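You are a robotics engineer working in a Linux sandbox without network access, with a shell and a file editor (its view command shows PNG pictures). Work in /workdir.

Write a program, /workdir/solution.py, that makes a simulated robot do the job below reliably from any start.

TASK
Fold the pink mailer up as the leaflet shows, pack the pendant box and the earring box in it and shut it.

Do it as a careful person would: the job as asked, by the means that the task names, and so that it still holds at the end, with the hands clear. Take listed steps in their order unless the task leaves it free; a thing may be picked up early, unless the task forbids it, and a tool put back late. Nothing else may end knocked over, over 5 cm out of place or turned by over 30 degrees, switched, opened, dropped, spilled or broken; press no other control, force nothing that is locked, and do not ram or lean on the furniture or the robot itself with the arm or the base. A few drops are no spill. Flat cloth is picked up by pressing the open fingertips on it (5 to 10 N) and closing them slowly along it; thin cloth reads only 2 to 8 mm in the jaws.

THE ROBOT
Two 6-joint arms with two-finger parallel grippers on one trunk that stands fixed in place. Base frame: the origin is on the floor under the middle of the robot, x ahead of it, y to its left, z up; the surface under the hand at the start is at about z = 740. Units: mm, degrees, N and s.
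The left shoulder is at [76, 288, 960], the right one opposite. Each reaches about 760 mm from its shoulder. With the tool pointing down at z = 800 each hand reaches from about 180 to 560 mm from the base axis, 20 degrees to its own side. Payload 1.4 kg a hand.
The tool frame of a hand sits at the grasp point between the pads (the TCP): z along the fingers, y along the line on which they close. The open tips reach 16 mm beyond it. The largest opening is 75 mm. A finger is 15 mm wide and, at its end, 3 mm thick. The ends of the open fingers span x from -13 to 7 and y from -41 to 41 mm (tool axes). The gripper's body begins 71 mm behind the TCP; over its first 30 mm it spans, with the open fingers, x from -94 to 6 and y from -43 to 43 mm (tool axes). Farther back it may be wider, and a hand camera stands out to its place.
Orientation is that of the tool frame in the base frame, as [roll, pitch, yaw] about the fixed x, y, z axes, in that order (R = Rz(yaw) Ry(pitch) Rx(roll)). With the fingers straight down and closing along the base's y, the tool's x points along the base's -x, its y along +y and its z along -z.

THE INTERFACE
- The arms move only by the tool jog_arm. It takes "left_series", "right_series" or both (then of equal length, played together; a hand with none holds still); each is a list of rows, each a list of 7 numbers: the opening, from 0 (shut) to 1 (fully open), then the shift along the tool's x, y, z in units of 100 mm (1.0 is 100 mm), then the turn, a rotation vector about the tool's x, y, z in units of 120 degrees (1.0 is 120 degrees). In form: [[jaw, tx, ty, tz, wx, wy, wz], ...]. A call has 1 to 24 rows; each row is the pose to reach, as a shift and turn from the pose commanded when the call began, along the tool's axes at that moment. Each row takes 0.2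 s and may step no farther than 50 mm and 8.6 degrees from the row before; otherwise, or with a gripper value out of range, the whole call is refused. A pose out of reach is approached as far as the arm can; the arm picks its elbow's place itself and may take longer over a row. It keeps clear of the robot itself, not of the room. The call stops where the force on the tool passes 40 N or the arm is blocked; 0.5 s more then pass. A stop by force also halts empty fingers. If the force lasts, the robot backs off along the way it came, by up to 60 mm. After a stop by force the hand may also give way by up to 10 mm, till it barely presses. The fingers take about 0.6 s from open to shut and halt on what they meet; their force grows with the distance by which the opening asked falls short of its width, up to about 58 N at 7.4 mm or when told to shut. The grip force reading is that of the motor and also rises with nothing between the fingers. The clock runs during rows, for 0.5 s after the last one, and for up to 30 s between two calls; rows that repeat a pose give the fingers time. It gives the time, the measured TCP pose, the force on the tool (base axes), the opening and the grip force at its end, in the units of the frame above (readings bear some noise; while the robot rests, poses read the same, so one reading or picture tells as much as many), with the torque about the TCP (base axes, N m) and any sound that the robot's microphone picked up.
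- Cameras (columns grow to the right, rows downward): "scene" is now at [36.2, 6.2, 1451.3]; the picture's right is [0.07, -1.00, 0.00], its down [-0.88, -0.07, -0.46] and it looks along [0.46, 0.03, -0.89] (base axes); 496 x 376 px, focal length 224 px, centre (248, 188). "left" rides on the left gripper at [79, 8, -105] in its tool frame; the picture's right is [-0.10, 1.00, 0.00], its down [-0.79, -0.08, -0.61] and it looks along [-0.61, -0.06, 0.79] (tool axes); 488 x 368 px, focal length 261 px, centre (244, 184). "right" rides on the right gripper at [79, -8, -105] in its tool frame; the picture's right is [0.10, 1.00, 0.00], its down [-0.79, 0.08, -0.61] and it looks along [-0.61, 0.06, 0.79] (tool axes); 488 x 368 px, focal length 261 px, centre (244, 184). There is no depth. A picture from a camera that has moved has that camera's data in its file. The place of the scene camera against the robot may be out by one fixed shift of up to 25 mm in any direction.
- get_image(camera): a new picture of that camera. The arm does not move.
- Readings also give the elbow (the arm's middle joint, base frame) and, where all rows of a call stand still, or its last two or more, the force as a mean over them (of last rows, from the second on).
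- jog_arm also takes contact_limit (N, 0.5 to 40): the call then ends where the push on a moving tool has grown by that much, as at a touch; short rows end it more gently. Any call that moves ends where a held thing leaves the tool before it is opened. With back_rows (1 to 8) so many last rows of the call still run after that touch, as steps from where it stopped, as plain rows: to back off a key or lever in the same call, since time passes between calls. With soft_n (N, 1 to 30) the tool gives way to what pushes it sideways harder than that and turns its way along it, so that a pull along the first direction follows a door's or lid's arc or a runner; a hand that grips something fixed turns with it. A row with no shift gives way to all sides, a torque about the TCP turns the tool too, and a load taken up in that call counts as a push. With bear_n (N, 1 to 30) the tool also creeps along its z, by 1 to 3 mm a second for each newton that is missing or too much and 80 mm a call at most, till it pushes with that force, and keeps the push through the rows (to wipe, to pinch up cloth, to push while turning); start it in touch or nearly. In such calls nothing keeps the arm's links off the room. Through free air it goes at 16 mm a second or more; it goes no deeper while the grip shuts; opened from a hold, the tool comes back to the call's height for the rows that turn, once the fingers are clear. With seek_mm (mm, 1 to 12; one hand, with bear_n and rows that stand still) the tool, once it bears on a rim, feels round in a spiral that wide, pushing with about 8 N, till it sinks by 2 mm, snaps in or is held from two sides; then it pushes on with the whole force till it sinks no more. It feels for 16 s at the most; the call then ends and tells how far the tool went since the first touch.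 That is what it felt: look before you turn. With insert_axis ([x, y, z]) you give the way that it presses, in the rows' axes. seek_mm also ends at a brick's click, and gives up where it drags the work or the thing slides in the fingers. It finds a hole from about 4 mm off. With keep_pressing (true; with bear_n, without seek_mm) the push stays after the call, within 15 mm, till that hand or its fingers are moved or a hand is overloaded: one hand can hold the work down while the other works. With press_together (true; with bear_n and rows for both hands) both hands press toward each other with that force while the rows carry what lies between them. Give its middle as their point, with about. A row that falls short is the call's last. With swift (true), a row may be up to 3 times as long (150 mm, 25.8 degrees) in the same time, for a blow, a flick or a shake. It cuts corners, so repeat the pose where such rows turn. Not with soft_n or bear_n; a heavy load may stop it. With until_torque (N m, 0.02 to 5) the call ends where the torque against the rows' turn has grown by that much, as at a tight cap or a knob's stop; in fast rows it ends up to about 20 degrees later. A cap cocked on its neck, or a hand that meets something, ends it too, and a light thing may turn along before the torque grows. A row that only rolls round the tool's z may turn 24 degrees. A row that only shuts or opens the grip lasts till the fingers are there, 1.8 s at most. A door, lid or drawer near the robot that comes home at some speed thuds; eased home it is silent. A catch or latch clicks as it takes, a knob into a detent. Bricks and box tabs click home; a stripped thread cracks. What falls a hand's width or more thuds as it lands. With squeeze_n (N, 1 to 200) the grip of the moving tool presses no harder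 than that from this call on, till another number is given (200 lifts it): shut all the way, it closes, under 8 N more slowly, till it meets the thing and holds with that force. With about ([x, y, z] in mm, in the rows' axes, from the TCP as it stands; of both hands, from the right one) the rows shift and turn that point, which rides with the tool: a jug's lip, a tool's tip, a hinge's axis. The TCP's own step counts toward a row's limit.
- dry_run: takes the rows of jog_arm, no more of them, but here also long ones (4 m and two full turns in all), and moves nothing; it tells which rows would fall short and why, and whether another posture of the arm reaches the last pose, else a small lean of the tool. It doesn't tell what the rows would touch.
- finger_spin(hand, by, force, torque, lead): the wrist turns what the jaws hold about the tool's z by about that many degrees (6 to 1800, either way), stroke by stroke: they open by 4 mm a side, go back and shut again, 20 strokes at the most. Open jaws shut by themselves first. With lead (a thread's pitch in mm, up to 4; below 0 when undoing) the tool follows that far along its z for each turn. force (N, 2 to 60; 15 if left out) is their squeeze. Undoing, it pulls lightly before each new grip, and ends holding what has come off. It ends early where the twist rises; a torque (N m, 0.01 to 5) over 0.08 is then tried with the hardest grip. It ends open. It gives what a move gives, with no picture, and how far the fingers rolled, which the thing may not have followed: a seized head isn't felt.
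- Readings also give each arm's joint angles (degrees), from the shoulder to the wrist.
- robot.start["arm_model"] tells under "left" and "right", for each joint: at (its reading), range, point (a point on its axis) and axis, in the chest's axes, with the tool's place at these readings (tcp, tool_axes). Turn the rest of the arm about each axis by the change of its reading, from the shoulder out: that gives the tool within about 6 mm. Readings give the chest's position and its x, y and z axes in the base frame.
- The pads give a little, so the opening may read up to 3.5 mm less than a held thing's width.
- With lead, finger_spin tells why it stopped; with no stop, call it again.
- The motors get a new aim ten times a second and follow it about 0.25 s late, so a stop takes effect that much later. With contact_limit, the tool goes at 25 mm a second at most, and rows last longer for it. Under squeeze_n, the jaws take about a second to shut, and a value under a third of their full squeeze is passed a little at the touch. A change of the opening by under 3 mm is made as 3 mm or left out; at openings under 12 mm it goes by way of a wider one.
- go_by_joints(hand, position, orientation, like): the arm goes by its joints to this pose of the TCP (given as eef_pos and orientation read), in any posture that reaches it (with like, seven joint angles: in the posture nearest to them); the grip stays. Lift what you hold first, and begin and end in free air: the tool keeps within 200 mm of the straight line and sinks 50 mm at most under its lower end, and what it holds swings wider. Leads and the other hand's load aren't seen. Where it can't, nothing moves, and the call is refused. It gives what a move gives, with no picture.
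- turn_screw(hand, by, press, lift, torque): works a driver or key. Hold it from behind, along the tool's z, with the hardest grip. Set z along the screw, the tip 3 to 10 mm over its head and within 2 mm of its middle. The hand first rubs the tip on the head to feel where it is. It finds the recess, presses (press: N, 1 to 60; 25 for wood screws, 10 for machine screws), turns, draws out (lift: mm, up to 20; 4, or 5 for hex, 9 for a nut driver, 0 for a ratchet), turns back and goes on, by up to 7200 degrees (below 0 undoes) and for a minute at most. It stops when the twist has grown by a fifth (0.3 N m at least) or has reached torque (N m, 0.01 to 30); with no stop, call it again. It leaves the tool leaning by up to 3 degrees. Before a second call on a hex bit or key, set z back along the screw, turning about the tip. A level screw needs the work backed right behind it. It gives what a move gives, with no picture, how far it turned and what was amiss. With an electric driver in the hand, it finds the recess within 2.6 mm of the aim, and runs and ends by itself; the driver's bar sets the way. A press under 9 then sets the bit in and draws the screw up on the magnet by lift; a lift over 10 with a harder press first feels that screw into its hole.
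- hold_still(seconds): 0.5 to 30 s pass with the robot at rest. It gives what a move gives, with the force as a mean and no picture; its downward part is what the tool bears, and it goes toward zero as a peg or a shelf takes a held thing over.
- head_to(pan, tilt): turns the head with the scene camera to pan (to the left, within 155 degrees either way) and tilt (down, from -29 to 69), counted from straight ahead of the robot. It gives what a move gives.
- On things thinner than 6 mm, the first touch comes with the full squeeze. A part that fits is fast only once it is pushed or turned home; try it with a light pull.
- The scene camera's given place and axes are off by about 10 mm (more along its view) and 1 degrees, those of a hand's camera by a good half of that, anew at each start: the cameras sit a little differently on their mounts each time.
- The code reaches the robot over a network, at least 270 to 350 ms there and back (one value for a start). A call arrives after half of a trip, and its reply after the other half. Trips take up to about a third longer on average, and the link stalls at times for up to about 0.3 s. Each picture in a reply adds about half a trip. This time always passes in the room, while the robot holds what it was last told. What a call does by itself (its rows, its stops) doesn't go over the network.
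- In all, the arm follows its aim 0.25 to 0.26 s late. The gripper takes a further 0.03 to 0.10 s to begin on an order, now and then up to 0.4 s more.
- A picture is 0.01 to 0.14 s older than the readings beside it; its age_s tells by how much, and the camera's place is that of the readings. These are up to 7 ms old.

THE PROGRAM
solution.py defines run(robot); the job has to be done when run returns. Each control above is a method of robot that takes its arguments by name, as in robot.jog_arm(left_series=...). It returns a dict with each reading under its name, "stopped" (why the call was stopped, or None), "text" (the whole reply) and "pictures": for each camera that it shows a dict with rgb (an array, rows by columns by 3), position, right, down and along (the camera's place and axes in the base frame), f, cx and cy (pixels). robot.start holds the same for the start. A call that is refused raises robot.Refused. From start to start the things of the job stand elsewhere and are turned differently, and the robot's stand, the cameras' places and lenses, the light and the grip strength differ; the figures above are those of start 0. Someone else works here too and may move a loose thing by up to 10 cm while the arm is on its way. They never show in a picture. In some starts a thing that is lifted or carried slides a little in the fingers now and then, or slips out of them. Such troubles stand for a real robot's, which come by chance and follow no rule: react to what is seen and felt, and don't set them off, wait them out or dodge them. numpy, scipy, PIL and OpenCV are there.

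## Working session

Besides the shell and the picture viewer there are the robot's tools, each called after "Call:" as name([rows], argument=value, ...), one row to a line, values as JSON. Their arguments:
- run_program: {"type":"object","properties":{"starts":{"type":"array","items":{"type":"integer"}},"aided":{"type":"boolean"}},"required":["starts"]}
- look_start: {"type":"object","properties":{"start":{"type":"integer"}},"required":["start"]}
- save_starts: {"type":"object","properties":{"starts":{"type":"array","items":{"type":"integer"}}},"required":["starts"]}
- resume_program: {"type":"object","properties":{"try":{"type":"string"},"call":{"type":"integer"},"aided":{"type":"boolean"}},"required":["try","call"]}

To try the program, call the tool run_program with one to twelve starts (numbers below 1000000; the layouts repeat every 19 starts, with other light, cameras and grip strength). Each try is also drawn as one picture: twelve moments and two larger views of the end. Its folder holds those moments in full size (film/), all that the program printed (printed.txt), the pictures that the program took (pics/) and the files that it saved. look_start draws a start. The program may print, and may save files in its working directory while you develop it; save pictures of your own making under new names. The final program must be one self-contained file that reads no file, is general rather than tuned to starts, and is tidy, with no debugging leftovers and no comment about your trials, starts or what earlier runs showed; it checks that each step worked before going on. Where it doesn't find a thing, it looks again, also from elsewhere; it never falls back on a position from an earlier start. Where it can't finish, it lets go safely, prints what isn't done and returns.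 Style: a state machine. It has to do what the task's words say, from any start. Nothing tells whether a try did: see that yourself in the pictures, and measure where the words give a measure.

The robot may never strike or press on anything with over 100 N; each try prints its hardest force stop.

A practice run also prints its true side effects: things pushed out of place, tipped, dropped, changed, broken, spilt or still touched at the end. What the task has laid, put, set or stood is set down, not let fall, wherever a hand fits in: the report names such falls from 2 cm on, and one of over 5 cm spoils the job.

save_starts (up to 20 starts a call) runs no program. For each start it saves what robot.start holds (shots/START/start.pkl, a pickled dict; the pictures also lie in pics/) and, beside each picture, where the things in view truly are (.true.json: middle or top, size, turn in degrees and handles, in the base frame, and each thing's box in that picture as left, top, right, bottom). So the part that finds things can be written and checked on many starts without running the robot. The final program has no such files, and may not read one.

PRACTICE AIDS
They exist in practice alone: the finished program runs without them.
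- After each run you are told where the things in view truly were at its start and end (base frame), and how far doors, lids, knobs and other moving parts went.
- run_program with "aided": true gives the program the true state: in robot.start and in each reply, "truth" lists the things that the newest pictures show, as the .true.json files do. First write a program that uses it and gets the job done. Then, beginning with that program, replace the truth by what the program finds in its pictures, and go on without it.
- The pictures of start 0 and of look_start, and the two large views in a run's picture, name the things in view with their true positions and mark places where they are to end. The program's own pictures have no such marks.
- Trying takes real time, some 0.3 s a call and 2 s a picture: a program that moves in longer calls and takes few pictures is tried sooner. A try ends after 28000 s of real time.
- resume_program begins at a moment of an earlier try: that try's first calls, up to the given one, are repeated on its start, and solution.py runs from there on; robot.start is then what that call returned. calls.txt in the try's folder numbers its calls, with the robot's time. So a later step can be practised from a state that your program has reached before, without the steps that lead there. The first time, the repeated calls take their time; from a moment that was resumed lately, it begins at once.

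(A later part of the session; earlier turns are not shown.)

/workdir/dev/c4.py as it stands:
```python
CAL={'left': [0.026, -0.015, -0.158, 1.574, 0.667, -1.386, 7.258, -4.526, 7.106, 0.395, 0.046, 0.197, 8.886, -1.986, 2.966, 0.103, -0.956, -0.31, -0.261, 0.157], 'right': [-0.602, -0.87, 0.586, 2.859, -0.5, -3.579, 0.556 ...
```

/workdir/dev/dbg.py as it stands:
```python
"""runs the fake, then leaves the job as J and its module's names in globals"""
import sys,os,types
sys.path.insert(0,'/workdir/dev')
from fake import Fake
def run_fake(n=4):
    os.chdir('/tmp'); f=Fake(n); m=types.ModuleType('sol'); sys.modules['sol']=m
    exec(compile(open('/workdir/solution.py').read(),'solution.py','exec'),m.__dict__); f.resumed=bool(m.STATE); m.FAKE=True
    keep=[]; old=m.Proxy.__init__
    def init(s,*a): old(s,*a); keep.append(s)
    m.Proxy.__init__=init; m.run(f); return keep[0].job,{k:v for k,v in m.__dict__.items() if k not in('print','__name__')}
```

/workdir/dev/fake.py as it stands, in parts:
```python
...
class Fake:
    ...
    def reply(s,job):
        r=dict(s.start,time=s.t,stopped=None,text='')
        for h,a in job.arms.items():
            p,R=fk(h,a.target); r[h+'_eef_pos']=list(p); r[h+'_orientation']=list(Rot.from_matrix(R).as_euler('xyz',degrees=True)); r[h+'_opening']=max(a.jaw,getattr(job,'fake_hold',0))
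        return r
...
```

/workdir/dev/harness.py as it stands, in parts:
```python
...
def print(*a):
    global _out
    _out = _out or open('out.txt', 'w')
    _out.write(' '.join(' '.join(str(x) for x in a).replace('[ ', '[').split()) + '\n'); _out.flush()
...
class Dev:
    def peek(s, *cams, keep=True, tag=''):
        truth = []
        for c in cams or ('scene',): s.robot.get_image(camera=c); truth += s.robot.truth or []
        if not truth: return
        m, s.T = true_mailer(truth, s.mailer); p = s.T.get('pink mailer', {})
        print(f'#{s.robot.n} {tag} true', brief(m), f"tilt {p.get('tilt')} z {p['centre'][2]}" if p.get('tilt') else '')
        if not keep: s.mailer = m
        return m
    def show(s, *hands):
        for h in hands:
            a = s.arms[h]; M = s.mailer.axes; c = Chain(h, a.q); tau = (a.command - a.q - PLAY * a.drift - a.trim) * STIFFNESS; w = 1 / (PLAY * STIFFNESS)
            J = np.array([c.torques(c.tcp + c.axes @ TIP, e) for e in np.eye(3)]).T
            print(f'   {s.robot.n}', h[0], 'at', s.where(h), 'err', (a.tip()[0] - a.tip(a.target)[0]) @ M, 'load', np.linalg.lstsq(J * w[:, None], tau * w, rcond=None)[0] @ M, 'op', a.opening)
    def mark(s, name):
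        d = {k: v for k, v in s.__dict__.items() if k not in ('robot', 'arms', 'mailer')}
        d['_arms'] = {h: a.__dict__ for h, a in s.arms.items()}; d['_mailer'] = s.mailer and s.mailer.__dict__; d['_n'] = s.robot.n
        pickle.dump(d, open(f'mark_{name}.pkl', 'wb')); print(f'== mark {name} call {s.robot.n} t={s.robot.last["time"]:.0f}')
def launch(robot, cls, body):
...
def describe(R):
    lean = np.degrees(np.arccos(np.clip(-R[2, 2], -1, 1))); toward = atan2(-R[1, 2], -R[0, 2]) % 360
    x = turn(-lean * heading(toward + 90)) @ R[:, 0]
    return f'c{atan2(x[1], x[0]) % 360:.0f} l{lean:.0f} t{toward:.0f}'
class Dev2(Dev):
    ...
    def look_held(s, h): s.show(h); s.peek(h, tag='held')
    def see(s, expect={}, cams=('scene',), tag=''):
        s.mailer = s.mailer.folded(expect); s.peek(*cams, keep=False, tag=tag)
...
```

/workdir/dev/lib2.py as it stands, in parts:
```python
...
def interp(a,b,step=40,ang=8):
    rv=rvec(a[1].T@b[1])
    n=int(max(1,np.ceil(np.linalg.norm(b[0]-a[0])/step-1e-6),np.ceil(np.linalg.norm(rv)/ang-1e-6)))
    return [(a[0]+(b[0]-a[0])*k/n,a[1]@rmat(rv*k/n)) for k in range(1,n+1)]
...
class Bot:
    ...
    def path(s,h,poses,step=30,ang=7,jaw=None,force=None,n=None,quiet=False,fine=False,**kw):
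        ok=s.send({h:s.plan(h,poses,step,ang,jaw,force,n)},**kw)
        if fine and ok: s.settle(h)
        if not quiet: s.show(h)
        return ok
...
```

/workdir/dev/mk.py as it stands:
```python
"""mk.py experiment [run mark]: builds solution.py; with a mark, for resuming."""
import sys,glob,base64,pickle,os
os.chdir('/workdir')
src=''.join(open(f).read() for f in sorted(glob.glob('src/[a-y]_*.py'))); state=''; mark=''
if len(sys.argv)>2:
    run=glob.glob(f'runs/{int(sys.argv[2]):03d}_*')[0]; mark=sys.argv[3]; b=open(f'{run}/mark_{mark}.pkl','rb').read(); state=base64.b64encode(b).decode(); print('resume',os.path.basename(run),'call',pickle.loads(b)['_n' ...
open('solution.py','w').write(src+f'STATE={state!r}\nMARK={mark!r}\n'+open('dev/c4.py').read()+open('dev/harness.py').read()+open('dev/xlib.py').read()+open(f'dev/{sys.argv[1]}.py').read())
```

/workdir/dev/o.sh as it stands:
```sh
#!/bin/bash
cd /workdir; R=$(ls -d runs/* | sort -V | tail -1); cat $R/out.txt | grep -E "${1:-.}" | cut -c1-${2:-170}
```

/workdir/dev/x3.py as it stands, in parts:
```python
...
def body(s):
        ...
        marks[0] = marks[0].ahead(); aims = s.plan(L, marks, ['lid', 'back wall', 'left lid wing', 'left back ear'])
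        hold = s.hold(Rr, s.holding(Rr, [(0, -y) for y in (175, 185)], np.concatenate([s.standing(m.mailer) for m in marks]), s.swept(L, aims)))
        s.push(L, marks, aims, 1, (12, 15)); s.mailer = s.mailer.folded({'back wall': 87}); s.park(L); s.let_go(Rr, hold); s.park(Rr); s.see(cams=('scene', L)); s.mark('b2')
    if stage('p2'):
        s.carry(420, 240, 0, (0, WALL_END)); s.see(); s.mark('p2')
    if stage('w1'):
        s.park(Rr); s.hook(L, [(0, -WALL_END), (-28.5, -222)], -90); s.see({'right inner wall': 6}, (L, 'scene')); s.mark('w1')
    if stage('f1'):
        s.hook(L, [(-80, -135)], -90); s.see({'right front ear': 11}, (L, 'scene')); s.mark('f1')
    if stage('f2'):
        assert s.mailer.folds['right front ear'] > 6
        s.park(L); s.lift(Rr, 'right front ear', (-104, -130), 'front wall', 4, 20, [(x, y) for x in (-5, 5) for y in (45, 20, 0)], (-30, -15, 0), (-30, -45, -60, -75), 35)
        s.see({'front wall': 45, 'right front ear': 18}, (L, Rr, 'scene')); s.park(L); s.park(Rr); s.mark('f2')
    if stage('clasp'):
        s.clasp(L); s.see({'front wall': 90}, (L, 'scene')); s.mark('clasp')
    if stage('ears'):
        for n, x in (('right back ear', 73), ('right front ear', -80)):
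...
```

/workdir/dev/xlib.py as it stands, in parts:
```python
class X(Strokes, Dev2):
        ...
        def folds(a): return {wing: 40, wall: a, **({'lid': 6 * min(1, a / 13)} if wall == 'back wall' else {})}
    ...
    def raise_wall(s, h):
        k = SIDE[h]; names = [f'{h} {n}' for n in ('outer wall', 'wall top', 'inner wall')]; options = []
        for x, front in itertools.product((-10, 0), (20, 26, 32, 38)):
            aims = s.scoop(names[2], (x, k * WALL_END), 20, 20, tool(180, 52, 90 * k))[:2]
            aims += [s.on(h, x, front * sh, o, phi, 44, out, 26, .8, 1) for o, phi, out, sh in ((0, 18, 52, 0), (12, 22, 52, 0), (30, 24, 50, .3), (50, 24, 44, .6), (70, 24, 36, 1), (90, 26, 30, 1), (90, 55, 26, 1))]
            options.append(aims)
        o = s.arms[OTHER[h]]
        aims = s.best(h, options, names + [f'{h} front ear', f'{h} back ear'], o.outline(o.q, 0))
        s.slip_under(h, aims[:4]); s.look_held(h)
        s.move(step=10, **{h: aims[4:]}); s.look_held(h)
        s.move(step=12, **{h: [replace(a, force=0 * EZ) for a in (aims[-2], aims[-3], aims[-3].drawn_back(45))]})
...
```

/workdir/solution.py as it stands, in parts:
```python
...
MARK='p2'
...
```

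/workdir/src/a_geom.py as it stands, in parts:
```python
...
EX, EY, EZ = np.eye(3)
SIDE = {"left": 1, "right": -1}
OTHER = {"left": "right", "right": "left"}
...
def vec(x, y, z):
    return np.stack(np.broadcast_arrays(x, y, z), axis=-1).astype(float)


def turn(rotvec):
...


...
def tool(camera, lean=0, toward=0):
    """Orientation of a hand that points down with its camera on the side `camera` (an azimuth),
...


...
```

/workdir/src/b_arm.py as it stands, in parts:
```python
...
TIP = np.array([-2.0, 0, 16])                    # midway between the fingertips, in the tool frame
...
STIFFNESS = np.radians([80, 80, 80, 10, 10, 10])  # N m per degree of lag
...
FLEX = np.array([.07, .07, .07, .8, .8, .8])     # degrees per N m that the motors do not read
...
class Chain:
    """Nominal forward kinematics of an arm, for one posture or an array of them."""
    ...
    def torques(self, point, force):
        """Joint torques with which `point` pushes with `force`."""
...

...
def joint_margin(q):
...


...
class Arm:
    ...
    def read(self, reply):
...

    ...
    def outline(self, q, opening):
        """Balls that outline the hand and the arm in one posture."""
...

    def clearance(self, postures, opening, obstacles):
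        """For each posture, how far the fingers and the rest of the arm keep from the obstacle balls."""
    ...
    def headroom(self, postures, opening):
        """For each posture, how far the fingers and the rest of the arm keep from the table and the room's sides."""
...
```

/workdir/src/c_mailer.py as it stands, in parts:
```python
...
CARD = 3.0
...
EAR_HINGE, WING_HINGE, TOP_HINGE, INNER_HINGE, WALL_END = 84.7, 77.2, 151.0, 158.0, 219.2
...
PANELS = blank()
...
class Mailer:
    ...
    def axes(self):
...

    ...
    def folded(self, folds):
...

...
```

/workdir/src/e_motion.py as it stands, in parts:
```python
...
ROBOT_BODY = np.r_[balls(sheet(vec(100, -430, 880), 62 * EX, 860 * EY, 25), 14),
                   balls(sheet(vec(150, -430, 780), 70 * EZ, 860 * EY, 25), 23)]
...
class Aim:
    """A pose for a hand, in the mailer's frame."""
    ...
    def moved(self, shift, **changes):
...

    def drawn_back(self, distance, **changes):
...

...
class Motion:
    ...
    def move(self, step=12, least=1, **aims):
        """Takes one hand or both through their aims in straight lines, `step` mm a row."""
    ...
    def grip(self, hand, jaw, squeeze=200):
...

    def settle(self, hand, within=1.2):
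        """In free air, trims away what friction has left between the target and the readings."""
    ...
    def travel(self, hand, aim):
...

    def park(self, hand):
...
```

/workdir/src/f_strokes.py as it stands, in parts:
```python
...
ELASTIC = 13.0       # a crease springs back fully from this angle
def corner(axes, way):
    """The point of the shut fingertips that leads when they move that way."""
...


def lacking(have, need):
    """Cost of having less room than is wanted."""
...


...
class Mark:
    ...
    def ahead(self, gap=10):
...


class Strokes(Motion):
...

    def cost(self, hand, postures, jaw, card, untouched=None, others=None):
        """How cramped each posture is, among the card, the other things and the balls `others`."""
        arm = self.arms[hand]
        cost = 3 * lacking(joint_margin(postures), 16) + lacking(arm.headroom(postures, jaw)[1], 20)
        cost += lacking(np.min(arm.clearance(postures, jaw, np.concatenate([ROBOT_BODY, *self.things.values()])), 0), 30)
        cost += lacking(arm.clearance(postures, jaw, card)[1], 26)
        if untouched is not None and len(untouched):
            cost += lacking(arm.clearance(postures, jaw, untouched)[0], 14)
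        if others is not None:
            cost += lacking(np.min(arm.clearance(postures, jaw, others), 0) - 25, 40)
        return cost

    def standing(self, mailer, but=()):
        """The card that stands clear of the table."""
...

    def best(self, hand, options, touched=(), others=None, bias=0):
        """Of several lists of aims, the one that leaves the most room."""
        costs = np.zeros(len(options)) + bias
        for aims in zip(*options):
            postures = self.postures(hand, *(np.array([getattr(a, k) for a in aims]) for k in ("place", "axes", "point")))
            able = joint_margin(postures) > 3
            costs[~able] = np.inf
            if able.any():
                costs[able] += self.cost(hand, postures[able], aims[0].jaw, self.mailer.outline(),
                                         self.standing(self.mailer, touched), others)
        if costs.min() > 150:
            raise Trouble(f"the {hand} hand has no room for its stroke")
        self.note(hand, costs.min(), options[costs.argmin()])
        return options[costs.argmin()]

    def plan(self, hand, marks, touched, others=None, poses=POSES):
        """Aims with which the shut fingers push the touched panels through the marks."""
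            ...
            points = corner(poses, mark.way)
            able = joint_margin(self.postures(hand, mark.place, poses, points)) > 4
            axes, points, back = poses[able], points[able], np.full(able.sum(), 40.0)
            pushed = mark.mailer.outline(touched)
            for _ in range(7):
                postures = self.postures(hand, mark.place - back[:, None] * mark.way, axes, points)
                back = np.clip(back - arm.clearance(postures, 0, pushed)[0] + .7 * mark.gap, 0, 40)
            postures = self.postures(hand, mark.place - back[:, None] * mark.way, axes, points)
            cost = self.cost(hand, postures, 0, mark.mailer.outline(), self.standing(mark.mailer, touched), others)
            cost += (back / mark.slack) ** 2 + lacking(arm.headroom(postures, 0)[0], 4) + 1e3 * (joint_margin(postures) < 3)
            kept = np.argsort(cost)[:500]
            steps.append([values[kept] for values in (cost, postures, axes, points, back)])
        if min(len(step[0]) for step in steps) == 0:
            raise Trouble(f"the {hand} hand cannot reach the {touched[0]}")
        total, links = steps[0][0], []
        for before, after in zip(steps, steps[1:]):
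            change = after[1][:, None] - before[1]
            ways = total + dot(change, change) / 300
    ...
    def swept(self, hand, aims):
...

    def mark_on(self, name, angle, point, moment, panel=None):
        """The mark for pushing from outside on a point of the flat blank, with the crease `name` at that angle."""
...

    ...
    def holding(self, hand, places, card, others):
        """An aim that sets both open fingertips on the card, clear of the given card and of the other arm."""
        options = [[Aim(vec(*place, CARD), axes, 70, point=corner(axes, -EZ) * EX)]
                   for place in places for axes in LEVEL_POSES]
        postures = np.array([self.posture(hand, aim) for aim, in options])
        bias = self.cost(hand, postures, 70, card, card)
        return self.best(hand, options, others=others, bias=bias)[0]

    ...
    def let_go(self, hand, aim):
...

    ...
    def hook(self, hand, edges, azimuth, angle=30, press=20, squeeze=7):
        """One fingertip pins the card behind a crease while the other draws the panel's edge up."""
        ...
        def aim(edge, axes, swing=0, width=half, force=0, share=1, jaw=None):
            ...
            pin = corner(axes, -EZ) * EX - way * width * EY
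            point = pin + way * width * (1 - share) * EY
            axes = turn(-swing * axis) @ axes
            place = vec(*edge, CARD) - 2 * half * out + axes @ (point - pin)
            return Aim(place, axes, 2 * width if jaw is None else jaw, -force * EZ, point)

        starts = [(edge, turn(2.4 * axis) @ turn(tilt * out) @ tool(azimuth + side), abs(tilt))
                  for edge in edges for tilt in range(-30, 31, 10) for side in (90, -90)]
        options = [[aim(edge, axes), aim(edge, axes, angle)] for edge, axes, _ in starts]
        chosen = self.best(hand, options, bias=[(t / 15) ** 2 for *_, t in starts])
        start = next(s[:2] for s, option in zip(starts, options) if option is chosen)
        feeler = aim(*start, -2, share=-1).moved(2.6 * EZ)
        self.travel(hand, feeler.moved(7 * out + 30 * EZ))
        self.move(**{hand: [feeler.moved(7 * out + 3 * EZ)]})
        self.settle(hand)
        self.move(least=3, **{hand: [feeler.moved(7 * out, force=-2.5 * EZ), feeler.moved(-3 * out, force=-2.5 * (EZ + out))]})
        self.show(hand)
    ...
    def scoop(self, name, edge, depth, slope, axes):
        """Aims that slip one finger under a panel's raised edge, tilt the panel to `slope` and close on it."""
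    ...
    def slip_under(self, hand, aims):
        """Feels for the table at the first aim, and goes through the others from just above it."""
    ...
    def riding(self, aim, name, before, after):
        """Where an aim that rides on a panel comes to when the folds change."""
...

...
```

Call:
resume_program(try="029_start4", call=74, aided=true)

```text
start 4: the program ran to its end; ended at 233 s after 27 calls; force stops 0; side effects: none; picture: runs/043_start4/film.png
truly, at the start (base frame, mm): pink mailer middle [424.0, -25.0, 741.0], turned -105.0 degrees; pendant box middle [517.0, -282.0, 757.0], turned -56.0 degrees; pink mailer inside top [428.0, -26.0, 743.0], turned -105.0 degrees; earring box middle [430.0, -341.0, 757.0], turned -56.0 degrees; pink mailer left inner wall middle [472.0, 158.0, 741.0], turned to 0.0 degrees (shut 90.0, open 0.0); pink mailer left front ear middle [370.0, 101.0, 741.0], turned to -0.0 degrees (shut 90.0, open 0.0); pink mailer left wall top middle [463.0, 125.0, 741.0], turned to 0.0 degrees (shut 90.0, open 0.0); pink mailer left outer wall middle [454.0, 91.0, 741.0], turned to -0.0 degrees (shut 90.0, open 0.0); order board middle [476.0, -310.0, 744.0], turned -56.0 degrees; pink mailer right inner wall middle [376.0, -208.0, 741.0], turned to 0.0 degrees (shut 90.0, open 0.0); pink mailer right wall top middle [384.0, -175.0, 741.0], turned to 0.0 degrees (shut 90.0, open 0.0); pink mailer front wall middle [341.0, -3.0, 741.0], turned to 0.0 degrees (shut 90.0, open 0.0)
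truly, at the end (base frame, mm): pink mailer middle [409.0, 236.0, 742.0], turned -91.0 degrees; pendant box middle [517.0, -282.0, 757.0], turned -56.0 degrees; pink mailer inside top [413.0, 236.0, 743.0], turned -91.0 degrees; earring box middle [430.0, -341.0, 757.0], turned -56.0 degrees; pink mailer left lid wing middle [435.0, 335.0, 854.0], turned to 20.3 degrees (shut 90.0, open 0.0); pink mailer tuck flap middle [427.0, 236.0, 934.0], turned to 0.3 degrees (shut 90.0, open 0.0); pink mailer left front ear middle [326.0, 346.0, 742.0], turned to 0.1 degrees (shut 90.0, open 0.0); pink mailer lid middle [442.0, 236.0, 855.0], turned to 0.9 degrees (shut 90.0, open 0.0); pink mailer left wall top middle [410.0, 391.0, 742.0], turned to 0.1 degrees (shut 90.0, open 0.0); pink mailer left inner wall middle [411.0, 425.0, 742.0], turned to -0.0 degrees (shut 90.0, open 0.0); pink mailer left outer wall middle [410.0, 356.0, 742.0], turned to 0.2 degrees (shut 90.0, open 0.0); pink mailer left back ear middle [475.0, 338.0, 774.0], turned to -43.4 degrees (shut 90.0, open 0.0); pink mailer front wall middle [323.0, 237.0, 742.0], turned to 0.1 degrees (shut 90.0, open 0.0); order board middle [476.0, -310.0, 744.0], turned -56.0 degrees; pink mailer back wall middle [457.0, 236.0, 773.0], turned to 99.9 degrees (shut 90.0, open 0.0); pink mailer right lid wing middle [441.0, 136.0, 855.0], turned to 0.1 degrees (shut 90.0, open 0.0)
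truly, parts that move: pink mailer left inner wall turns from 90 (shut) to 0 (open) degrees: 0 at the start, 0 to 0 on the way, -0 at the end; pink mailer left front ear turns from 90 (shut) to 0 (open) degrees: -0 at the start, -0 to 0.1 on the way, 0.1 at the end; pink mailer left wall top turns from 90 (shut) to 0 (open) degrees: 0 at the start, 0 to 0.1 on the way, 0.1 at the end; pink mailer left outer wall turns from 90 (shut) to 0 (open) degrees: -0 at the start, -0 to 0.3 on the way, 0.2 at the end; pink mailer right inner wall turns from 90 (shut) to 0 (open) degrees: 0 at the start, 0 to 0.6 on the way, 0.6 at the end; pink mailer right wall top turns from 90 (shut) to 0 (open) degrees: 0 at the start, -0.6 to 0 on the way, -0.6 at the end; pink mailer front wall turns from 90 (shut) to 0 (open) degrees: 0 at the start, 0 to 0.1 on the way, 0.1 at the end; pink mailer right outer wall turns from 90 (shut) to 0 (open) degrees: 0 at the start, 0 to 0 on the way, -0 at the end
```

```bash
cd /workdir; dev/o.sh "^[^p]" 200
```

```text
81 l at [8.9 26.3 34. ] err [-2.8 8.4 6.1] load [-5.8 -2.1 -17.8] op 0.0
#83 held true 408.6 236.1 -0.6 bw=151 lbe=-35 lw=20 rbe=-35
84 l at [5.9 26. 27. ] err [0.9 8.3 9.5] load [-2.4 -2.4 -20.6] op 0.0
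#86 held true 408.6 236.0 -0.7 bw=162 lbe=-71 lw=20 rbe=-71
87 l at [3.6 26.1 21.7] err [-1.5 8.9 3. ] load [-3.1 -2. -23.5] op 0.0
#89 held 20 true 408.7 236.0 -0.7 bw=163 lbe=-79 lw=20 rbe=-79
90 l at [1.4 26. 20.8] err [-3.8 9.2 1.1] load [-3.7 -1.8 -27.1] op 0.0
#92 held 24 true 408.5 236.0 -0.7 bw=164 lbe=-79 lw=20 rbe=-79
#97 true 408.6 236.1 -0.7 bw=100 lbe=-18 lw=20 rbe=-43
#101 true 408.8 236.3 -0.6 bw=100 lbe=-43 lw=20 rbe=-43
== mark b3 call 101 t=232
```

```bash
cd /workdir; cat > dev/x5.py <<'E'
class Y(X):
    def overfold(s, h, name, points, touched, holds, last=168, then=None):
        b = s.mailer.folds[name]; keep = s.mailer
        wall = lambda a: np.interp(a, [130, 150, 165], [140, 850, 1050])
        marks = [s.mark_on(name, a, p, wall(a)) for a, p in zip((b, *np.linspace(b + 15, 130, 3), 145, 158, last), points)]
        if then: marks[-1] = replace(marks[-1], mailer=marks[-1].mailer.folded({'lid': -45}))
        marks[0] = marks[0].ahead(); aims = s.plan(h, marks, touched)
        hold = s.hold(OTHER[h], s.holding(OTHER[h], holds, np.concatenate([s.standing(m.mailer) for m in marks]), s.swept(h, aims)))
        s.travel(h, aims[0]); s.settle(h, 2.5)
        s.move(step=7, **{h: aims[1:-1]}); s.move(step=4, **{h: aims[-1:]}); s.show(h); s.peek(h, 'scene', tag='held')
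        ears = {f'{k} {name.split()[0]} ear': -70 for k in SIDE}
        if then:
            s.let_go(OTHER[h], hold); s.mailer = keep.folded({name: 162, **ears}); then(OTHER[h])
        s.move(step=14, **{h: [replace(a, force=(0, 0, 0)) for a in aims[-2:1:-1]] + [aims[2].moved(-25 * marks[2].way, force=(0, 0, 0))]})
        s.mailer = s.mailer.folded({name: 95, **dict.fromkeys(ears, -40)}); s.park(h); s.see(cams=('scene', h))
        if not then: s.let_go(OTHER[h], hold)
        s.park(OTHER[h]); s.see(cams=('scene', h))
    def inner_mark(s, name, angle, point, moment, panel=None):
        m = s.mark_on(name, angle, point, moment, panel); r = (vec(*point, 0) - PANELS[name].hinge) @ PANELS[name].outward
        return replace(m, place=m.place + CARD * m.way, way=-m.way, force=np.clip((s.mailer.folds[name] - angle) / ELASTIC, 0, 1) * moment / r)
    def lid_back(s, h):
        k = SIDE[h]; o = s.arms[OTHER[h]]
        marks = [s.inner_mark('lid', a, (235, k * 58), 120, 'tuck flap') for a in (0, -13, -28, -45)]
        marks[0] = marks[0].ahead(); marks = [replace(marks[0], place=marks[0].place + 35 * k * EY, gap=0)] + marks
        aims = s.plan(h, marks, ['tuck flap', 'lid', f'{h} lid wing'], o.outline(o.q, 0))
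        s.travel(h, aims[0]); s.settle(h, 2.5); s.move(step=8, **{h: aims[1:]}); s.show(h); s.peek('scene', tag='held')
        s.move(step=12, **{h: [replace(a, force=0 * EZ) for a in aims[-2:1:-1]] + [aims[2].moved(45 * k * EY, force=0 * EZ)]})
        s.mailer = s.mailer.folded({'lid': -22}); s.park(h)
    def lift_front(s, h):
        k = SIDE[h]; options = []; ear, wall = f'{h} front ear', 'front wall'; force = 4
        def ride(aim, a, e, twist):
            r = s.riding(aim, ear, {ear: 40}, {ear: e, wall: a})
            frames = s.mailer.folded({ear: e, wall: a}).frames()
            return replace(r, jaw=0, axes=r.axes @ turn(twist * a / 90 * EY), force=(force if e > 30 else 2.5) * frames[ear if e > 30 else wall][0][:, 2])
        for skew, twist in itertools.product((-30, -15, 0), (-30, -45, -60, -75)):
            aims = s.scoop(ear, (-104, k * 130), 35, 40, tool(180, 50, 90 * k) @ turn(skew * EY))
            options.append(aims + [ride(aims[-1], a, e, twist) for a, e in ((13, 40), (30, 40), (50, 40), (70, 40), (92, 40), (92, 10), (94, -15))])
        aims = s.best(h, options, [ear])
        card = np.concatenate([s.standing(s.mailer.folded({wall: a})) for a in (60, 98)])
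        hold = s.hold(OTHER[h], s.holding(OTHER[h], [(x, y) for x in (-5, 5) for y in (45, 20, 0)] + [(0, 120), (0, 150)], card, s.swept(h, aims[2::2])))
        s.slip_under(h, aims[:4]); s.grip(h, 0, 20); s.look_held(h)
        s.move(step=10, **{h: aims[4:9]}); s.show(h); s.peek(h, 'scene')
        s.move(step=10, **{h: aims[9:]}); s.show(h); s.peek(h, 'scene')
        rest = replace(ride(aims[3], 55, 0, 0), axes=aims[-1].axes, force=0 * EZ)
        s.move(**{h: [rest]}); s.move(least=3, **{h: [replace(rest, jaw=40), rest.drawn_back(50, jaw=40)]})
        s.let_go(OTHER[h], hold)
def body(s):
    go = [MARK in ('', 'p2')]
    def stage(name):
        if not go[0]: go[0] = name == MARK; return False
        return name not in STOP or exit_()
    def exit_(): raise StopIteration
    try:
        if stage('b3'):
            s.overfold(L, 'back wall', [(150, 60), (130, 45), (112, 35)] + [(108, 25)] * 4, ['lid', 'back wall', 'left lid wing', 'left back ear'], [(0, -y) for y in (175, 185)], then=s.lid_back); s.mark('b3')
        if stage('w1'):
            s.hook(L, [(0, -WALL_END), (-28.5, -222)], -90); s.see({'right inner wall': 6}, (L, 'scene')); s.mark('w1')
        if stage('w2'):
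            s.hook(L, [(0, WALL_END), (-28.5, 222)], 90); s.see({'left inner wall': 6}, (L, 'scene')); s.mark('w2')
        if stage('f1'):
            s.hook(L, [(-80, -135)], -90); s.see({'right front ear': 11}, (L, 'scene')); s.mark('f1')
        if stage('f2'):
            assert s.mailer.folds['right front ear'] > 6
            s.park(L); s.lift_front(Rr)
            s.see({'front wall': 45, 'right front ear': 0}, (L, Rr, 'scene')); s.park(L); s.park(Rr); s.mark('f2')
        if stage('f3'):
            s.overfold(L, 'front wall', [(-108, 25)] * 7, ['front wall', 'left front ear'], [(0, -y) for y in (120, 135)]); s.mark('f3')
    except StopIteration: pass
STOP = ['f1']
def run(robot): launch(robot, Y, body)
E
python3 dev/mk.py x5 29 p2; python3 dev/fake.py; cat /tmp/out.txt | cut -c1-200 | grep -v " at \["
```

```text
resume 029_start4 call 74
FAILED ^^^^^
  File "solution.py", line 562, in swing
    for q in self.route(hand, goal, max(jaw, arm.jaw)):
             ~~~~~~~~~~^^^^^^^^^^^^^^^^^^^^^^^^^^^^^^^
  File "solution.py", line 554, in route
    raise Trouble(f"the {hand} hand finds no free way")
sol.Trouble: the left hand finds no free way

fake end 16 calls 57 s
plan l cost 9.7 c195 l46 t100 c150 l24 t60 c150 l24 t40 | jm 14@1 table 53@6 body 100@0 card -29@6 arm 148@3 back [6 0 0 0 0 0 0]
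plan r cost 0.0 c135 l30 t315 | jm 28@0 table 25@0 body 74@0 card 29@0 arm 269@0 [ 0. -185. 3.]
plan r cost 30.8 c330 l64 t280 c330 l64 t260 | jm 35@3 table 23@1 body -1@1 card 19@1 arm 72@4 back [0 21 14 11 4]
^^^^^^^^^^^^^^^^^^^^^^^^^^^^^^^^^^^^^^^^^^^^^^^^^^^^^^^^^^^^^^^^^^^^^^^^^^^^^^^^^^^^^^^^^^^^^^^^^^^^^^^^^^^^^^^^^^^^^^^^^^^^^^^^^^^^^^^^^^^^^^^^^^^^^^^^^^^^^^^^^^^^^^^^^^ File "solution.py", line 1006
```

```bash
cd /workdir; python3 - <<'E'
t=open('dev/x5.py').read()
a=t.index("        if then: marks[-1]"); b=t.index("    def inner_mark")
t=t[:a]+'''        ears = {f'{k} {name.split()[0]} ear': -70 for k in SIDE}; after = {'lid': -28} if then else {}
        if then: marks[-1] = replace(marks[-1], mailer=marks[-1].mailer.folded({'lid': -45}))
        s.mailer = keep.folded({**dict.fromkeys(ears, -42), **after})
        out = [s.mark_on(name, a, p, 0) for a, p in zip((135, 112, 100), points[2::-1])]; out[-1] = out[-1].ahead(25); s.mailer = keep
        marks[0] = marks[0].ahead(); aims = s.plan(h, marks + out, touched); aims, out = aims[:-3], aims[-3:]
        hold = s.hold(OTHER[h], s.holding(OTHER[h], holds, np.concatenate([s.standing(m.mailer) for m in marks]), s.swept(h, aims)))
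        s.travel(h, aims[0]); s.settle(h, 2.5)
        s.move(step=7, **{h: aims[1:-1]}); s.move(step=4, **{h: aims[-1:]}); s.show(h); s.peek(h, 'scene', tag='held')
        if then:
            s.let_go(OTHER[h], hold); s.mailer = keep.folded({name: 162, **ears}); then(OTHER[h])
        s.move(step=12, **{h: [replace(aims[-2], force=0 * EZ)] + out})
        s.mailer = s.mailer.folded({name: 98, **dict.fromkeys(ears, -40)}); s.park(h); s.see(cams=('scene', h))
        if not then: s.let_go(OTHER[h], hold)
        s.park(OTHER[h]); s.see(cams=('scene', h))
'''+t[b:]
t=t.replace("s.inner_mark('lid', a, (235, k * 58), 120, 'tuck flap')","s.inner_mark('lid', a, (190, k * 115), 120, f'{h} lid wing')").replace("['tuck flap', 'lid', f'{h} lid wing']","[f'{h} lid wing']")
open('dev/x5.py','w').write(t)
E
python3 dev/mk.py x5 29 p2; python3 dev/fake.py; cat /tmp/out.txt | cut -c1-200 | grep -v " at \["
```

```text
resume 029_start4 call 74
fake end 37 calls 100 s
plan l cost 29.5 c195 l46 t100 c150 l24 t60 c150 l24 t40 c150 l24 t20 c195 l36 t80 c210 l55 t100 | jm 14@1 table 47@6 body 92@9 card -29@3 arm 148@3 back [6 0 0 0 0 0 0 0 9 22]
plan r cost 0.0 c135 l30 t315 | jm 28@0 table 25@0 body 74@0 card 29@0 arm 269@0 [ 0. -185. 3.]
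plan r cost 14.8 c300 l55 t260 c300 l64 t260 | jm 30@2 table 17@2 body 9@1 card 29@1 arm 96@4 back [0 20 12 9 4]
== mark b3 call 101 t=66
plan l cost 4.0 c179 l30 t184 c188 l40 t141 | jm 37@1 table 40@1 body 56@1 card 26@1 arm 250@0 [-28.5 -148. 3. ]
== mark w1 call 112 t=82
plan l cost 5.6 c181 l30 t176 c172 l40 t219 | jm 29@1 table 40@1 body 60@1 card 19@0 arm 426@1 [-28.5 148. 3. ]
== mark w2 call 124 t=100
```

Call:
resume_program(try="029_start4", call=74, aided=true)

```text
start 4: the program ran to its end; ended at 280 s after 37 calls; force stops 0; side effects: mailer right side is still touched; mailer right inner is still touched; picture: runs/044_start4/film.png
truly, at the start (base frame, mm): pink mailer middle [424.0, -25.0, 741.0], turned -105.0 degrees; pendant box middle [517.0, -282.0, 757.0], turned -56.0 degrees; pink mailer inside top [428.0, -26.0, 743.0], turned -105.0 degrees; earring box middle [430.0, -341.0, 757.0], turned -56.0 degrees; pink mailer left inner wall middle [472.0, 158.0, 741.0], turned to 0.0 degrees (shut 90.0, open 0.0); pink mailer left front ear middle [370.0, 101.0, 741.0], turned to -0.0 degrees (shut 90.0, open 0.0); pink mailer left wall top middle [463.0, 125.0, 741.0], turned to 0.0 degrees (shut 90.0, open 0.0); pink mailer left outer wall middle [454.0, 91.0, 741.0], turned to -0.0 degrees (shut 90.0, open 0.0); order board middle [476.0, -310.0, 744.0], turned -56.0 degrees; pink mailer right inner wall middle [376.0, -208.0, 741.0], turned to 0.0 degrees (shut 90.0, open 0.0); pink mailer right wall top middle [384.0, -175.0, 741.0], turned to 0.0 degrees (shut 90.0, open 0.0); pink mailer front wall middle [341.0, -3.0, 741.0], turned to 0.0 degrees (shut 90.0, open 0.0)
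truly, at the end (base frame, mm): pink mailer middle [402.0, 240.0, 742.0], turned -89.0 degrees; pendant box middle [517.0, -282.0, 757.0], turned -56.0 degrees; pink mailer inside top [406.0, 241.0, 743.0], turned -89.0 degrees; earring box middle [430.0, -341.0, 757.0], turned -56.0 degrees; pink mailer right inner wall middle [405.0, 53.0, 753.0], turned to 10.0 degrees (shut 90.0, open 0.0); pink mailer right wall top middle [405.0, 86.0, 742.0], turned to 9.8 degrees (shut 90.0, open 0.0); pink mailer right outer wall middle [404.0, 120.0, 741.0], turned to -0.2 degrees (shut 90.0, open 0.0); pink mailer right front ear middle [320.0, 130.0, 742.0], turned to 1.0 degrees (shut 90.0, open 0.0); pink mailer right lid wing middle [441.0, 142.0, 856.0], turned to -14.3 degrees (shut 90.0, open 0.0); pink mailer front wall middle [317.0, 239.0, 742.0], turned to 0.1 degrees (shut 90.0, open 0.0); pink mailer back wall middle [450.0, 241.0, 773.0], turned to 100.2 degrees (shut 90.0, open 0.0); pink mailer lid middle [434.0, 241.0, 855.0], turned to 1.1 degrees (shut 90.0, open 0.0); pink mailer tuck flap middle [418.0, 241.0, 934.0], turned to 0.3 degrees (shut 90.0, open 0.0); pink mailer left front ear middle [316.0, 348.0, 742.0], turned to 0.1 degrees (shut 90.0, open 0.0); pink mailer left lid wing middle [425.0, 340.0, 854.0], turned to 20.3 degrees (shut 90.0, open 0.0); pink mailer left back ear middle [465.0, 343.0, 774.0], turned to -45.2 degrees (shut 90.0, open 0.0)
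truly, parts that move: pink mailer left inner wall turns from 90 (shut) to 0 (open) degrees: 0 at the start, 0 to 0 on the way, -0 at the end; pink mailer left front ear turns from 90 (shut) to 0 (open) degrees: -0 at the start, -0 to 0.1 on the way, 0.1 at the end; pink mailer left wall top turns from 90 (shut) to 0 (open) degrees: 0 at the start, 0 to 0.1 on the way, 0.1 at the end; pink mailer left outer wall turns from 90 (shut) to 0 (open) degrees: -0 at the start, -0 to 0.2 on the way, 0 at the end; pink mailer right inner wall turns from 90 (shut) to 0 (open) degrees: 0 at the start, 0 to 10 on the way, 10 at the end; pink mailer right wall top turns from 90 (shut) to 0 (open) degrees: 0 at the start, -0.5 to 9.8 on the way, 9.8 at the end; pink mailer front wall turns from 90 (shut) to 0 (open) degrees: 0 at the start, 0 to 0.1 on the way, 0.1 at the end; pink mailer right outer wall turns from 90 (shut) to 0 (open) degrees: 0 at the start, -0.2 to 0.1 on the way, -0.2 at the end
FAILED self.take(self.robot.jog_arm(**arguments, **options))
    ~~~~~~~~~^^^^^^^^^^^^^^^^^^^^^^^^^^^^^^^^^^^^^^^^^^^^
  File "solution.py", line 453, in take
    raise Trouble(f"an arm stopped: {reply['stopped'] or 'it fell short of its aim'}")
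<run_path>.Trouble: an arm stopped: it fell short of its aim
```

```bash
cd /workdir; dev/o.sh "^[^p]" 200
```

```text
83 l at [7.4 25.2 24.9] err [10.1 1.4 3.6] load [-5.4 -0.5 -23.9] op 0.0
#85 held true 408.9 236.2 -0.7 bw=161 lbe=-70 lw=20 rbe=-70
89 r at [-51.5 -116.7 81. ] err [-0.1 -4.6 -5.5] load [1.8 1.1 0.8] op 0.0
#90 held true 408.6 236.0 -0.7 bw=162 L=-10 lbe=-79 lw=20 rbe=-79 rw=-46
#99 true 401.7 237.8 1.3 bw=101 lbe=-45 lw=20 rbe=-40 rw=-14
#102 true 401.7 237.8 1.3 bw=101 lbe=-45 lw=20 rbe=-40 rw=-14
== mark b3 call 102 t=257
108 l at [-22.5 -183. 8.7] err [-2.4 2.5 0.7] load [0.9 2.7 -4. ] op 74.1
110 l at [-22.7 -185.2 7.7] err [-6.5 1. -3.5] load [ 1. -1.5 -22.4] op 71.7
TEXT 111 None None ["left hand out of reach, approached as far as the arm can: row 4 (row 4: the arm would meet the robot's body; short by 9.0 mm and 3.0 degrees)"]
^^^^^ File "solution.py", line 1050, in body s.hook(L, [(0, -WALL_END), (-28.5, -222)], -90); s.see({'right inner wall': 6}, (L, 'scene')); s.mark('w1') ~~~~~~^^^^^^^^^^^^^^^^^^^^^^^^^^^^^^^^^^^^^^^^^
```

```bash
cd /workdir; dev/o.sh "^p" 200; grep -h "^plan" runs/035_start4/out.txt | head -2 | cut -c1-200; cat dev/x4.py; ls runs/044_start4/film
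```

```text
plan l cost 29.5 c195 l46 t100 c150 l24 t60 c150 l24 t40 c150 l24 t20 c195 l36 t80 c210 l55 t100 | jm 14@1 table 47@6 body 92@9 card -29@3 arm 148@3 back [6 0 0 0 0 0 0 0 9 22]
plan r cost 0.0 c135 l30 t315 | jm 28@0 table 25@0 body 74@0 card 29@0 arm 269@0 [ 0. -185. 3.]
plan r cost 14.8 c300 l55 t260 c300 l64 t260 | jm 30@2 table 17@2 body 9@1 card 29@1 arm 97@4 back [0 20 12 9 4]
plan l cost 9.6 c179 l30 t184 c188 l40 t141 | jm 36@1 table 40@1 body 54@1 card 14@1 arm 249@0 [-28.5 -148. 3. ]
plan l cost 1.9 ['c180 l20 t187', 'c185 l34 t128'] jm [68 47] [-28.5 -148. 3. ]
plan l cost 0.0 ['c180 l2 t270', 'c180 l28 t90'] jm [57 49] [-80. -61. 3.]
import re
FAKE = False
class X(Strokes, Dev2): pass
def body(s):
    s.mailer = None
    for h in SIDE: s.park(h)
    for h, k in (('right', -1), ('left', 1)):
      a = s.arms[h]; st = Chain(h, a.command)
      for y, z, ax in [(100, 750, (173, 52, 251)), (100, 770, (173, 52, 251)), (100, 800, (173, 52, 251)), (100, 750, (180, 50, 270)), (0, 750, (180, 0, 0)), (0, 780, (180, 0, 0)), (0, 820, (180, 0, 0)), (-200, 750, (180, 0, 0)),(-200, 750, (180, 30, 180)), (-200, 750, (270, 30, 180)), (-200, 750, (270, 50, 180)), (-100, 750, (270, 50, 220)), (-100, 790, (270, 60, 200)), (-240, 750, (180, 50, 270)), (-240, 800, (180, 45, 180))][:15 if k < 0 else 0]:
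        R = tool(*ax); rows = []; xs = np.arange(440, 170, -12)
        for x in xs: rows.append([0, *((vec(x, y, z) - R @ TIP - st.tcp) @ st.axes / 100), *(rotvec(st.axes.T @ R) / 120)])
        t = s.robot.dry_run(**{h + '_series': rows})['text']; m = re.search(r"row (\d+): ([^;]*); short by ([\d.]+)", t)
        if not m: print(y, z, ax, t[:150]); continue
        x = xs[int(m[1]) - 1] + float(m[3]); q = a.posture(vec(x, y, z), R); c = Chain(h, q)
        print(y, z, ax, 'x', round(x), m[2][-22:], 'clear', np.ravel(a.clearance(q[None], 0, ROBOT_PLATE)), 'cam', c.tcp + c.axes @ [81, 0, -108], 'wrist', c.wrist, 'knuckle', c.knuckle)
def run(robot): launch(robot, X, body)
00_176s.png
01_177s.png
02_187s.png
03_199s.png
04_211s.png
05_212s.png
06_230s.png
07_246s.png
08_255s.png
09_257s.png
10_271s.png
11_280s.png
```

View /workdir/runs/044_start4/film.png

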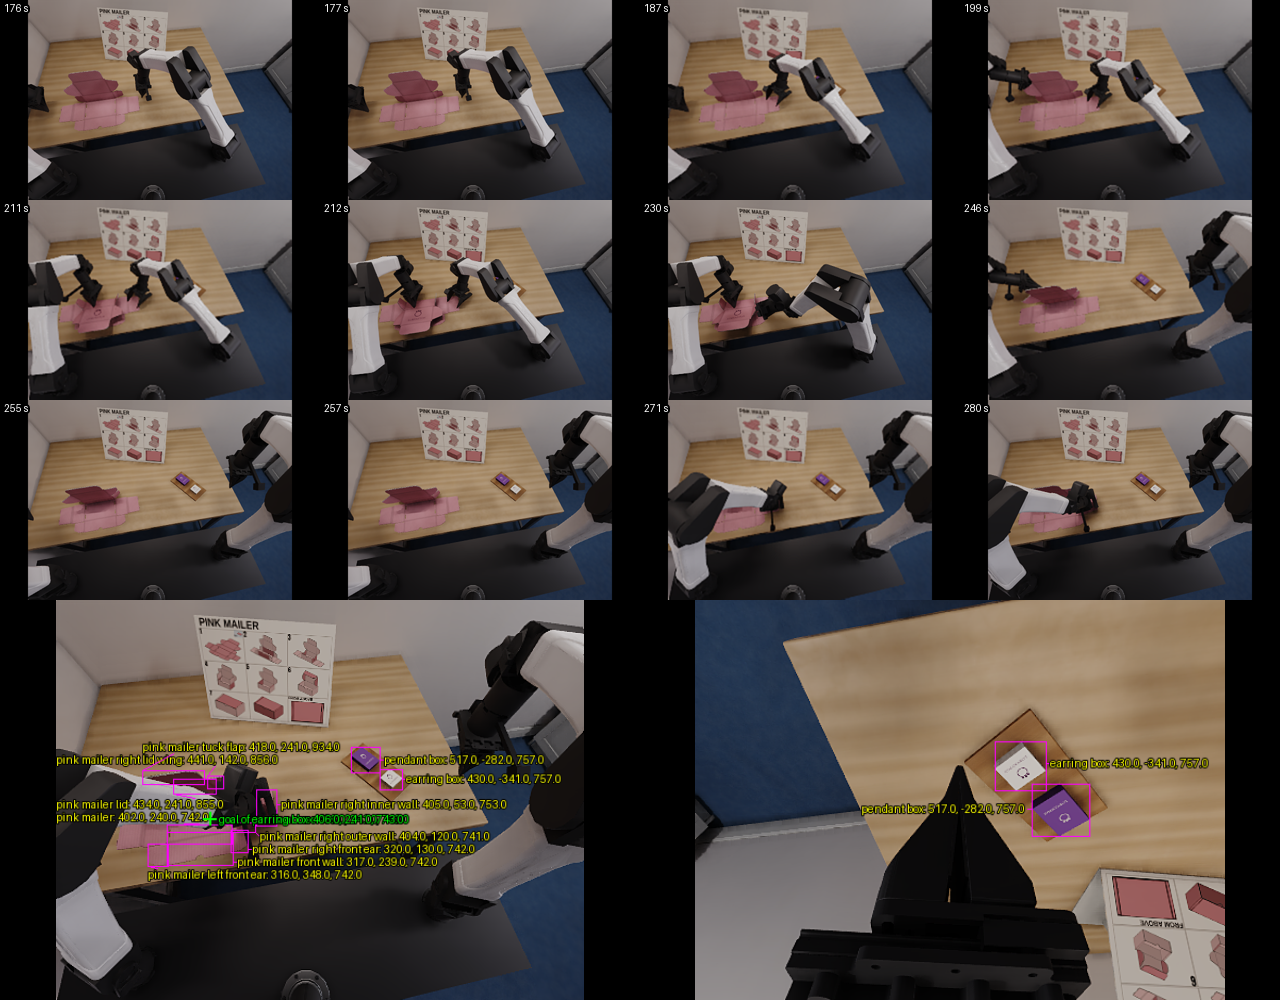

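```bash
cd /workdir; cat > /tmp/q.py <<'E'
import sys; sys.path.insert(0,'/workdir/dev')
import os; os.system('cd /workdir; python3 dev/mk.py x5 44 b3')
from dbg import *
import numpy as np
import fake
log=[]
old=fake.Fake.jog_arm
def j(s,**k):
    job=sys._getframe(1).f_locals['s'].job; a=job.arms['left']; log.append((a.command.copy(),a.target.copy(),len(k.get('left_series',[]))))
    return s.reply(job)
fake.Fake.jog_arm=j
J,g=run_fake(); globals().update(g)
for c,t,n in log[3:9]:
    C=Chain('left',c); T=Chain('left',t); print(n,'cmd tcp',C.tcp,describe(C.axes),'cam',C.tcp+C.axes@[81,0,-108],'tgt cam',T.tcp+T.axes@[81,0,-108],c)
E
python3 /tmp/q.py
```

```text
resume 044_start4 call 102
6 cmd tcp [356.7  76.7 750.9] c181 l28 t197 cam [235.6  63.4 809.1] tgt cam [247.4  39.9 814.4] [ 43.6  35.1 116.6  13.6 114.5  40.9]
4 cmd tcp [307.8  82.  710.6] c181 l17 t201 cam [201.   70.9 792.4] tgt cam [249.   38.9 813.5] [ 43.7  39.6 119.8  13.3 105.   43.6]
1 cmd tcp [307.8  82.  710.6] c181 l17 t201 cam [201.   70.9 792.4] tgt cam [249.   38.9 813.5] [ 43.7  39.6 119.8  13.3 105.   43.6]
5 cmd tcp [279.1 125.7 712.1] c191 l16 t139 cam [178.1 129.  801.7] tgt cam [248.5  82.2 826.1] [ 30.7  30.8 142.8  -9.7  87.   42.2]
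1 cmd tcp [279.1 125.7 712.1] c191 l16 t139 cam [178.1 129.  801.7] tgt cam [248.5  82.2 826.1] [ 30.7  30.8 142.8  -9.7  87.   42.2]
9 cmd tcp [376.4  48.4 821.8] c186 l34 t158 cam [250.9  57.8 870.8] tgt cam [249.7  58.7 868. ] [ 38.1  19.6 125.3   1.8  99.   41.6]
```

```bash
cd /workdir; python3 - <<'E'
t=open('src/f_strokes.py').read()
t=t.replace('''    def cost(self, hand, postures, jaw, card, untouched=None, others=None):
        """How cramped each posture is, among the card, the other things and the balls `others`."""
        arm = self.arms[hand]
        cost = 3 * lacking(joint_margin(postures), 16) + lacking(arm.headroom(postures, jaw)[1], 20)
        cost += lacking(np.min(arm.clearance(postures, jaw, np.concatenate([ROBOT_BODY, *self.things.values()])), 0), 30)
''','''    def cost(self, hand, postures, jaw, card, untouched=None, others=None, force=(0, 0, 0)):
        """How cramped each posture is, among the card, the other things and the balls `others`."""
        arm, chain = self.arms[hand], Chain(hand, postures)
        commands = postures + (1 / STIFFNESS + FLEX) * chain.torques(chain.tcp + chain.axes @ TIP, force @ self.mailer.axes.T)
        cost = 3 * lacking(np.minimum(joint_margin(postures), joint_margin(commands) + 5), 16)
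        cost += lacking(arm.headroom(postures, jaw)[1], 20)
        cost += lacking(np.min(arm.clearance(postures, jaw, np.concatenate([ROBOT_BODY, *self.things.values()])), 0), 30)
        if np.any(force):
            cost += 3 * lacking(np.min(arm.clearance(commands, jaw, ROBOT_BODY), 0), 15)
''')
t=t.replace('''                                         self.standing(self.mailer, touched), others)
''','''                                         self.standing(self.mailer, touched), others,
                                         np.array([a.force for a in aims])[able])
''')
t=t.replace('''self.standing(mark.mailer, touched), others)
''','''self.standing(mark.mailer, touched), others,
                             mark.force * mark.way)
''')
t=t.replace("options = [[aim(edge, axes), aim(edge, axes, angle)] for","options = [[aim(edge, axes, force=press), aim(edge, axes, angle, force=press)] for")
t=t.replace("[[Aim(vec(*place, CARD), axes, 70, point=corner(axes, -EZ) * EX)]","[[Aim(vec(*place, CARD), axes, 70, -22 * EZ, corner(axes, -EZ) * EX)]").replace("return self.best(hand, options, others=others, bias=bias)[0]","return replace(self.best(hand, options, others=others, bias=bias)[0], force=0 * EZ)")
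open('src/f_strokes.py','w').write(t)
t=open('dev/x5.py').read()
a=t.index("    def lid_back"); b=t.index("    def lift_front")
t=t[:a]+'''    def lid_back(s, h):
        k = SIDE[h]; o = s.arms[OTHER[h]]; wing = f'{h} lid wing'; keep = s.mailer; w0 = keep.folds[wing]
        first = s.inner_mark(wing, w0, (185, k * 120), 0).ahead(8)
        marks = [replace(first, place=first.place + 30 * k * EY, gap=0), first, s.inner_mark(wing, -15, (188, k * 110), 50)]
        s.mailer = keep.folded({wing: -45}); marks += [s.inner_mark('lid', a, (192, k * 73), 120) for a in (-3, -15, -30, -45)]; s.mailer = keep
        aims = s.plan(h, marks, [wing, 'lid'], o.outline(o.q, 0))
        s.travel(h, aims[0]); s.settle(h, 2.5); s.move(step=8, **{h: aims[1:]}); s.show(h); s.peek('scene', tag='held')
        s.move(step=12, **{h: [replace(a, force=0 * EZ) for a in aims[-2:-4:-1]] + [aims[-3].moved(80 * k * EY + 10 * EZ, force=0 * EZ)]})
        s.mailer = s.mailer.folded({'lid': -22, wing: -20}); s.park(h)
'''+t[b:]
t=t.replace("s.overfold(L, 'back wall', [(150, 60), (130, 45), (112, 35)] + [(108, 25)] * 4, ['lid', 'back wall', 'left lid wing', 'left back ear'], [(0, -y) for y in (175, 185)]","s.overfold(Rr, 'back wall', [(150, -60), (130, -45), (112, -35)] + [(108, -25)] * 4, ['lid', 'back wall', 'right lid wing', 'right back ear'], [(0, y) for y in (175, 185)]")
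open('dev/x5.py','w').write(t)
E
python3 dev/mk.py x5 29 p2; python3 dev/fake.py; cat /tmp/out.txt | cut -c1-220 | grep -v " at \["
```

```text
resume 029_start4 call 74
fake end 36 calls 95 s
plan r cost 39.0 c150 l64 t280 c210 l64 t280 c240 l55 t280 c180 l55 t280 c165 l64 t280 | jm 9@9 table 16@6 body 52@9 card -30@3 arm 157@6 back [2 0 0 0 0 0 0 0 6 15]
plan l cost 0.0 c255 l30 t75 | jm 19@0 table 25@0 body 86@0 card 51@0 arm 365@0 [ 0. 185. 3.]
plan l cost 97.8 c210 l46 t120 c225 l64 t120 | jm 20@6 table -5@1 body 1@1 card 13@1 arm 106@6 back [0 21 7 3 4 7 7]
== mark b3 call 100 t=62
plan l cost 8.2 c180 l20 t187 c185 l34 t128 | jm 47@1 table 44@1 body 70@0 card 12@1 arm 250@0 [-28.5 -148. 3. ]
== mark w1 call 111 t=78
plan l cost 6.1 c180 l20 t173 c175 l34 t232 | jm 40@1 table 44@1 body 74@1 card 12@1 arm 448@1 [-28.5 148. 3. ]
== mark w2 call 123 t=95
```

```bash
cd /workdir; python3 - <<'E'
t=open('dev/x5.py').read()
t=t.replace("s.overfold(Rr, 'back wall', [(150, -60), (130, -45), (112, -35)] + [(108, -25)] * 4, ['lid', 'back wall', 'right lid wing', 'right back ear'], [(0, y) for y in (175, 185)]","s.overfold(L, 'back wall', [(150, 60), (130, 45), (112, 35)] + [(108, 25)] * 4, ['lid', 'back wall', 'left lid wing', 'left back ear'], [(0, -y) for y in (175, 185)]")
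t=t.replace("first = s.inner_mark(wing, w0, (185, k * 120), 0).ahead(8)","first = replace(s.inner_mark(wing, w0, (185, k * 122), 0).ahead(8), slack=20)")
t=t.replace("s.inner_mark(wing, -15, (188, k * 110), 50)]","replace(s.inner_mark(wing, -25, (185, k * 105), 50), slack=15)]").replace("keep.folded({wing: -45}); marks += [s.inner_mark('lid', a, (192, k * 73), 120)","keep.folded({wing: -55}); marks += [s.inner_mark('lid', a, (188, k * 73), 120)")
open('dev/x5.py','w').write(t)
E
python3 dev/mk.py x5 29 p2; python3 dev/fake.py; cat /tmp/out.txt | cut -c1-220 | grep -v " at \["
```

```text
resume 029_start4 call 74
fake end 36 calls 96 s
plan l cost 29.5 c195 l46 t100 c150 l24 t60 c150 l24 t40 c150 l24 t20 c195 l36 t80 c210 l55 t100 | jm 14@1 table 47@6 body 92@9 card -29@3 arm 148@3 back [6 0 0 0 0 0 0 0 9 22]
plan r cost 0.0 c135 l30 t315 | jm 28@0 table 25@0 body 74@0 card 29@0 arm 269@0 [ 0. -185. 3.]
plan r cost 2.0 c165 l55 t260 c165 l64 t260 | jm 33@2 table 27@1 body 31@1 card 21@3 arm 73@6 back [0 11 7 4 4 2 2]
== mark b3 call 100 t=63
plan l cost 6.5 c180 l20 t187 c185 l34 t128 | jm 47@1 table 44@1 body 70@0 card 12@1 arm 250@0 [-28.5 -148. 3. ]
== mark w1 call 111 t=78
plan l cost 27.8 c180 l20 t173 c175 l34 t232 | jm 40@1 table 44@1 body 74@1 card 2@1 arm 448@1 [-28.5 148. 3. ]
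== mark w2 call 123 t=96
```

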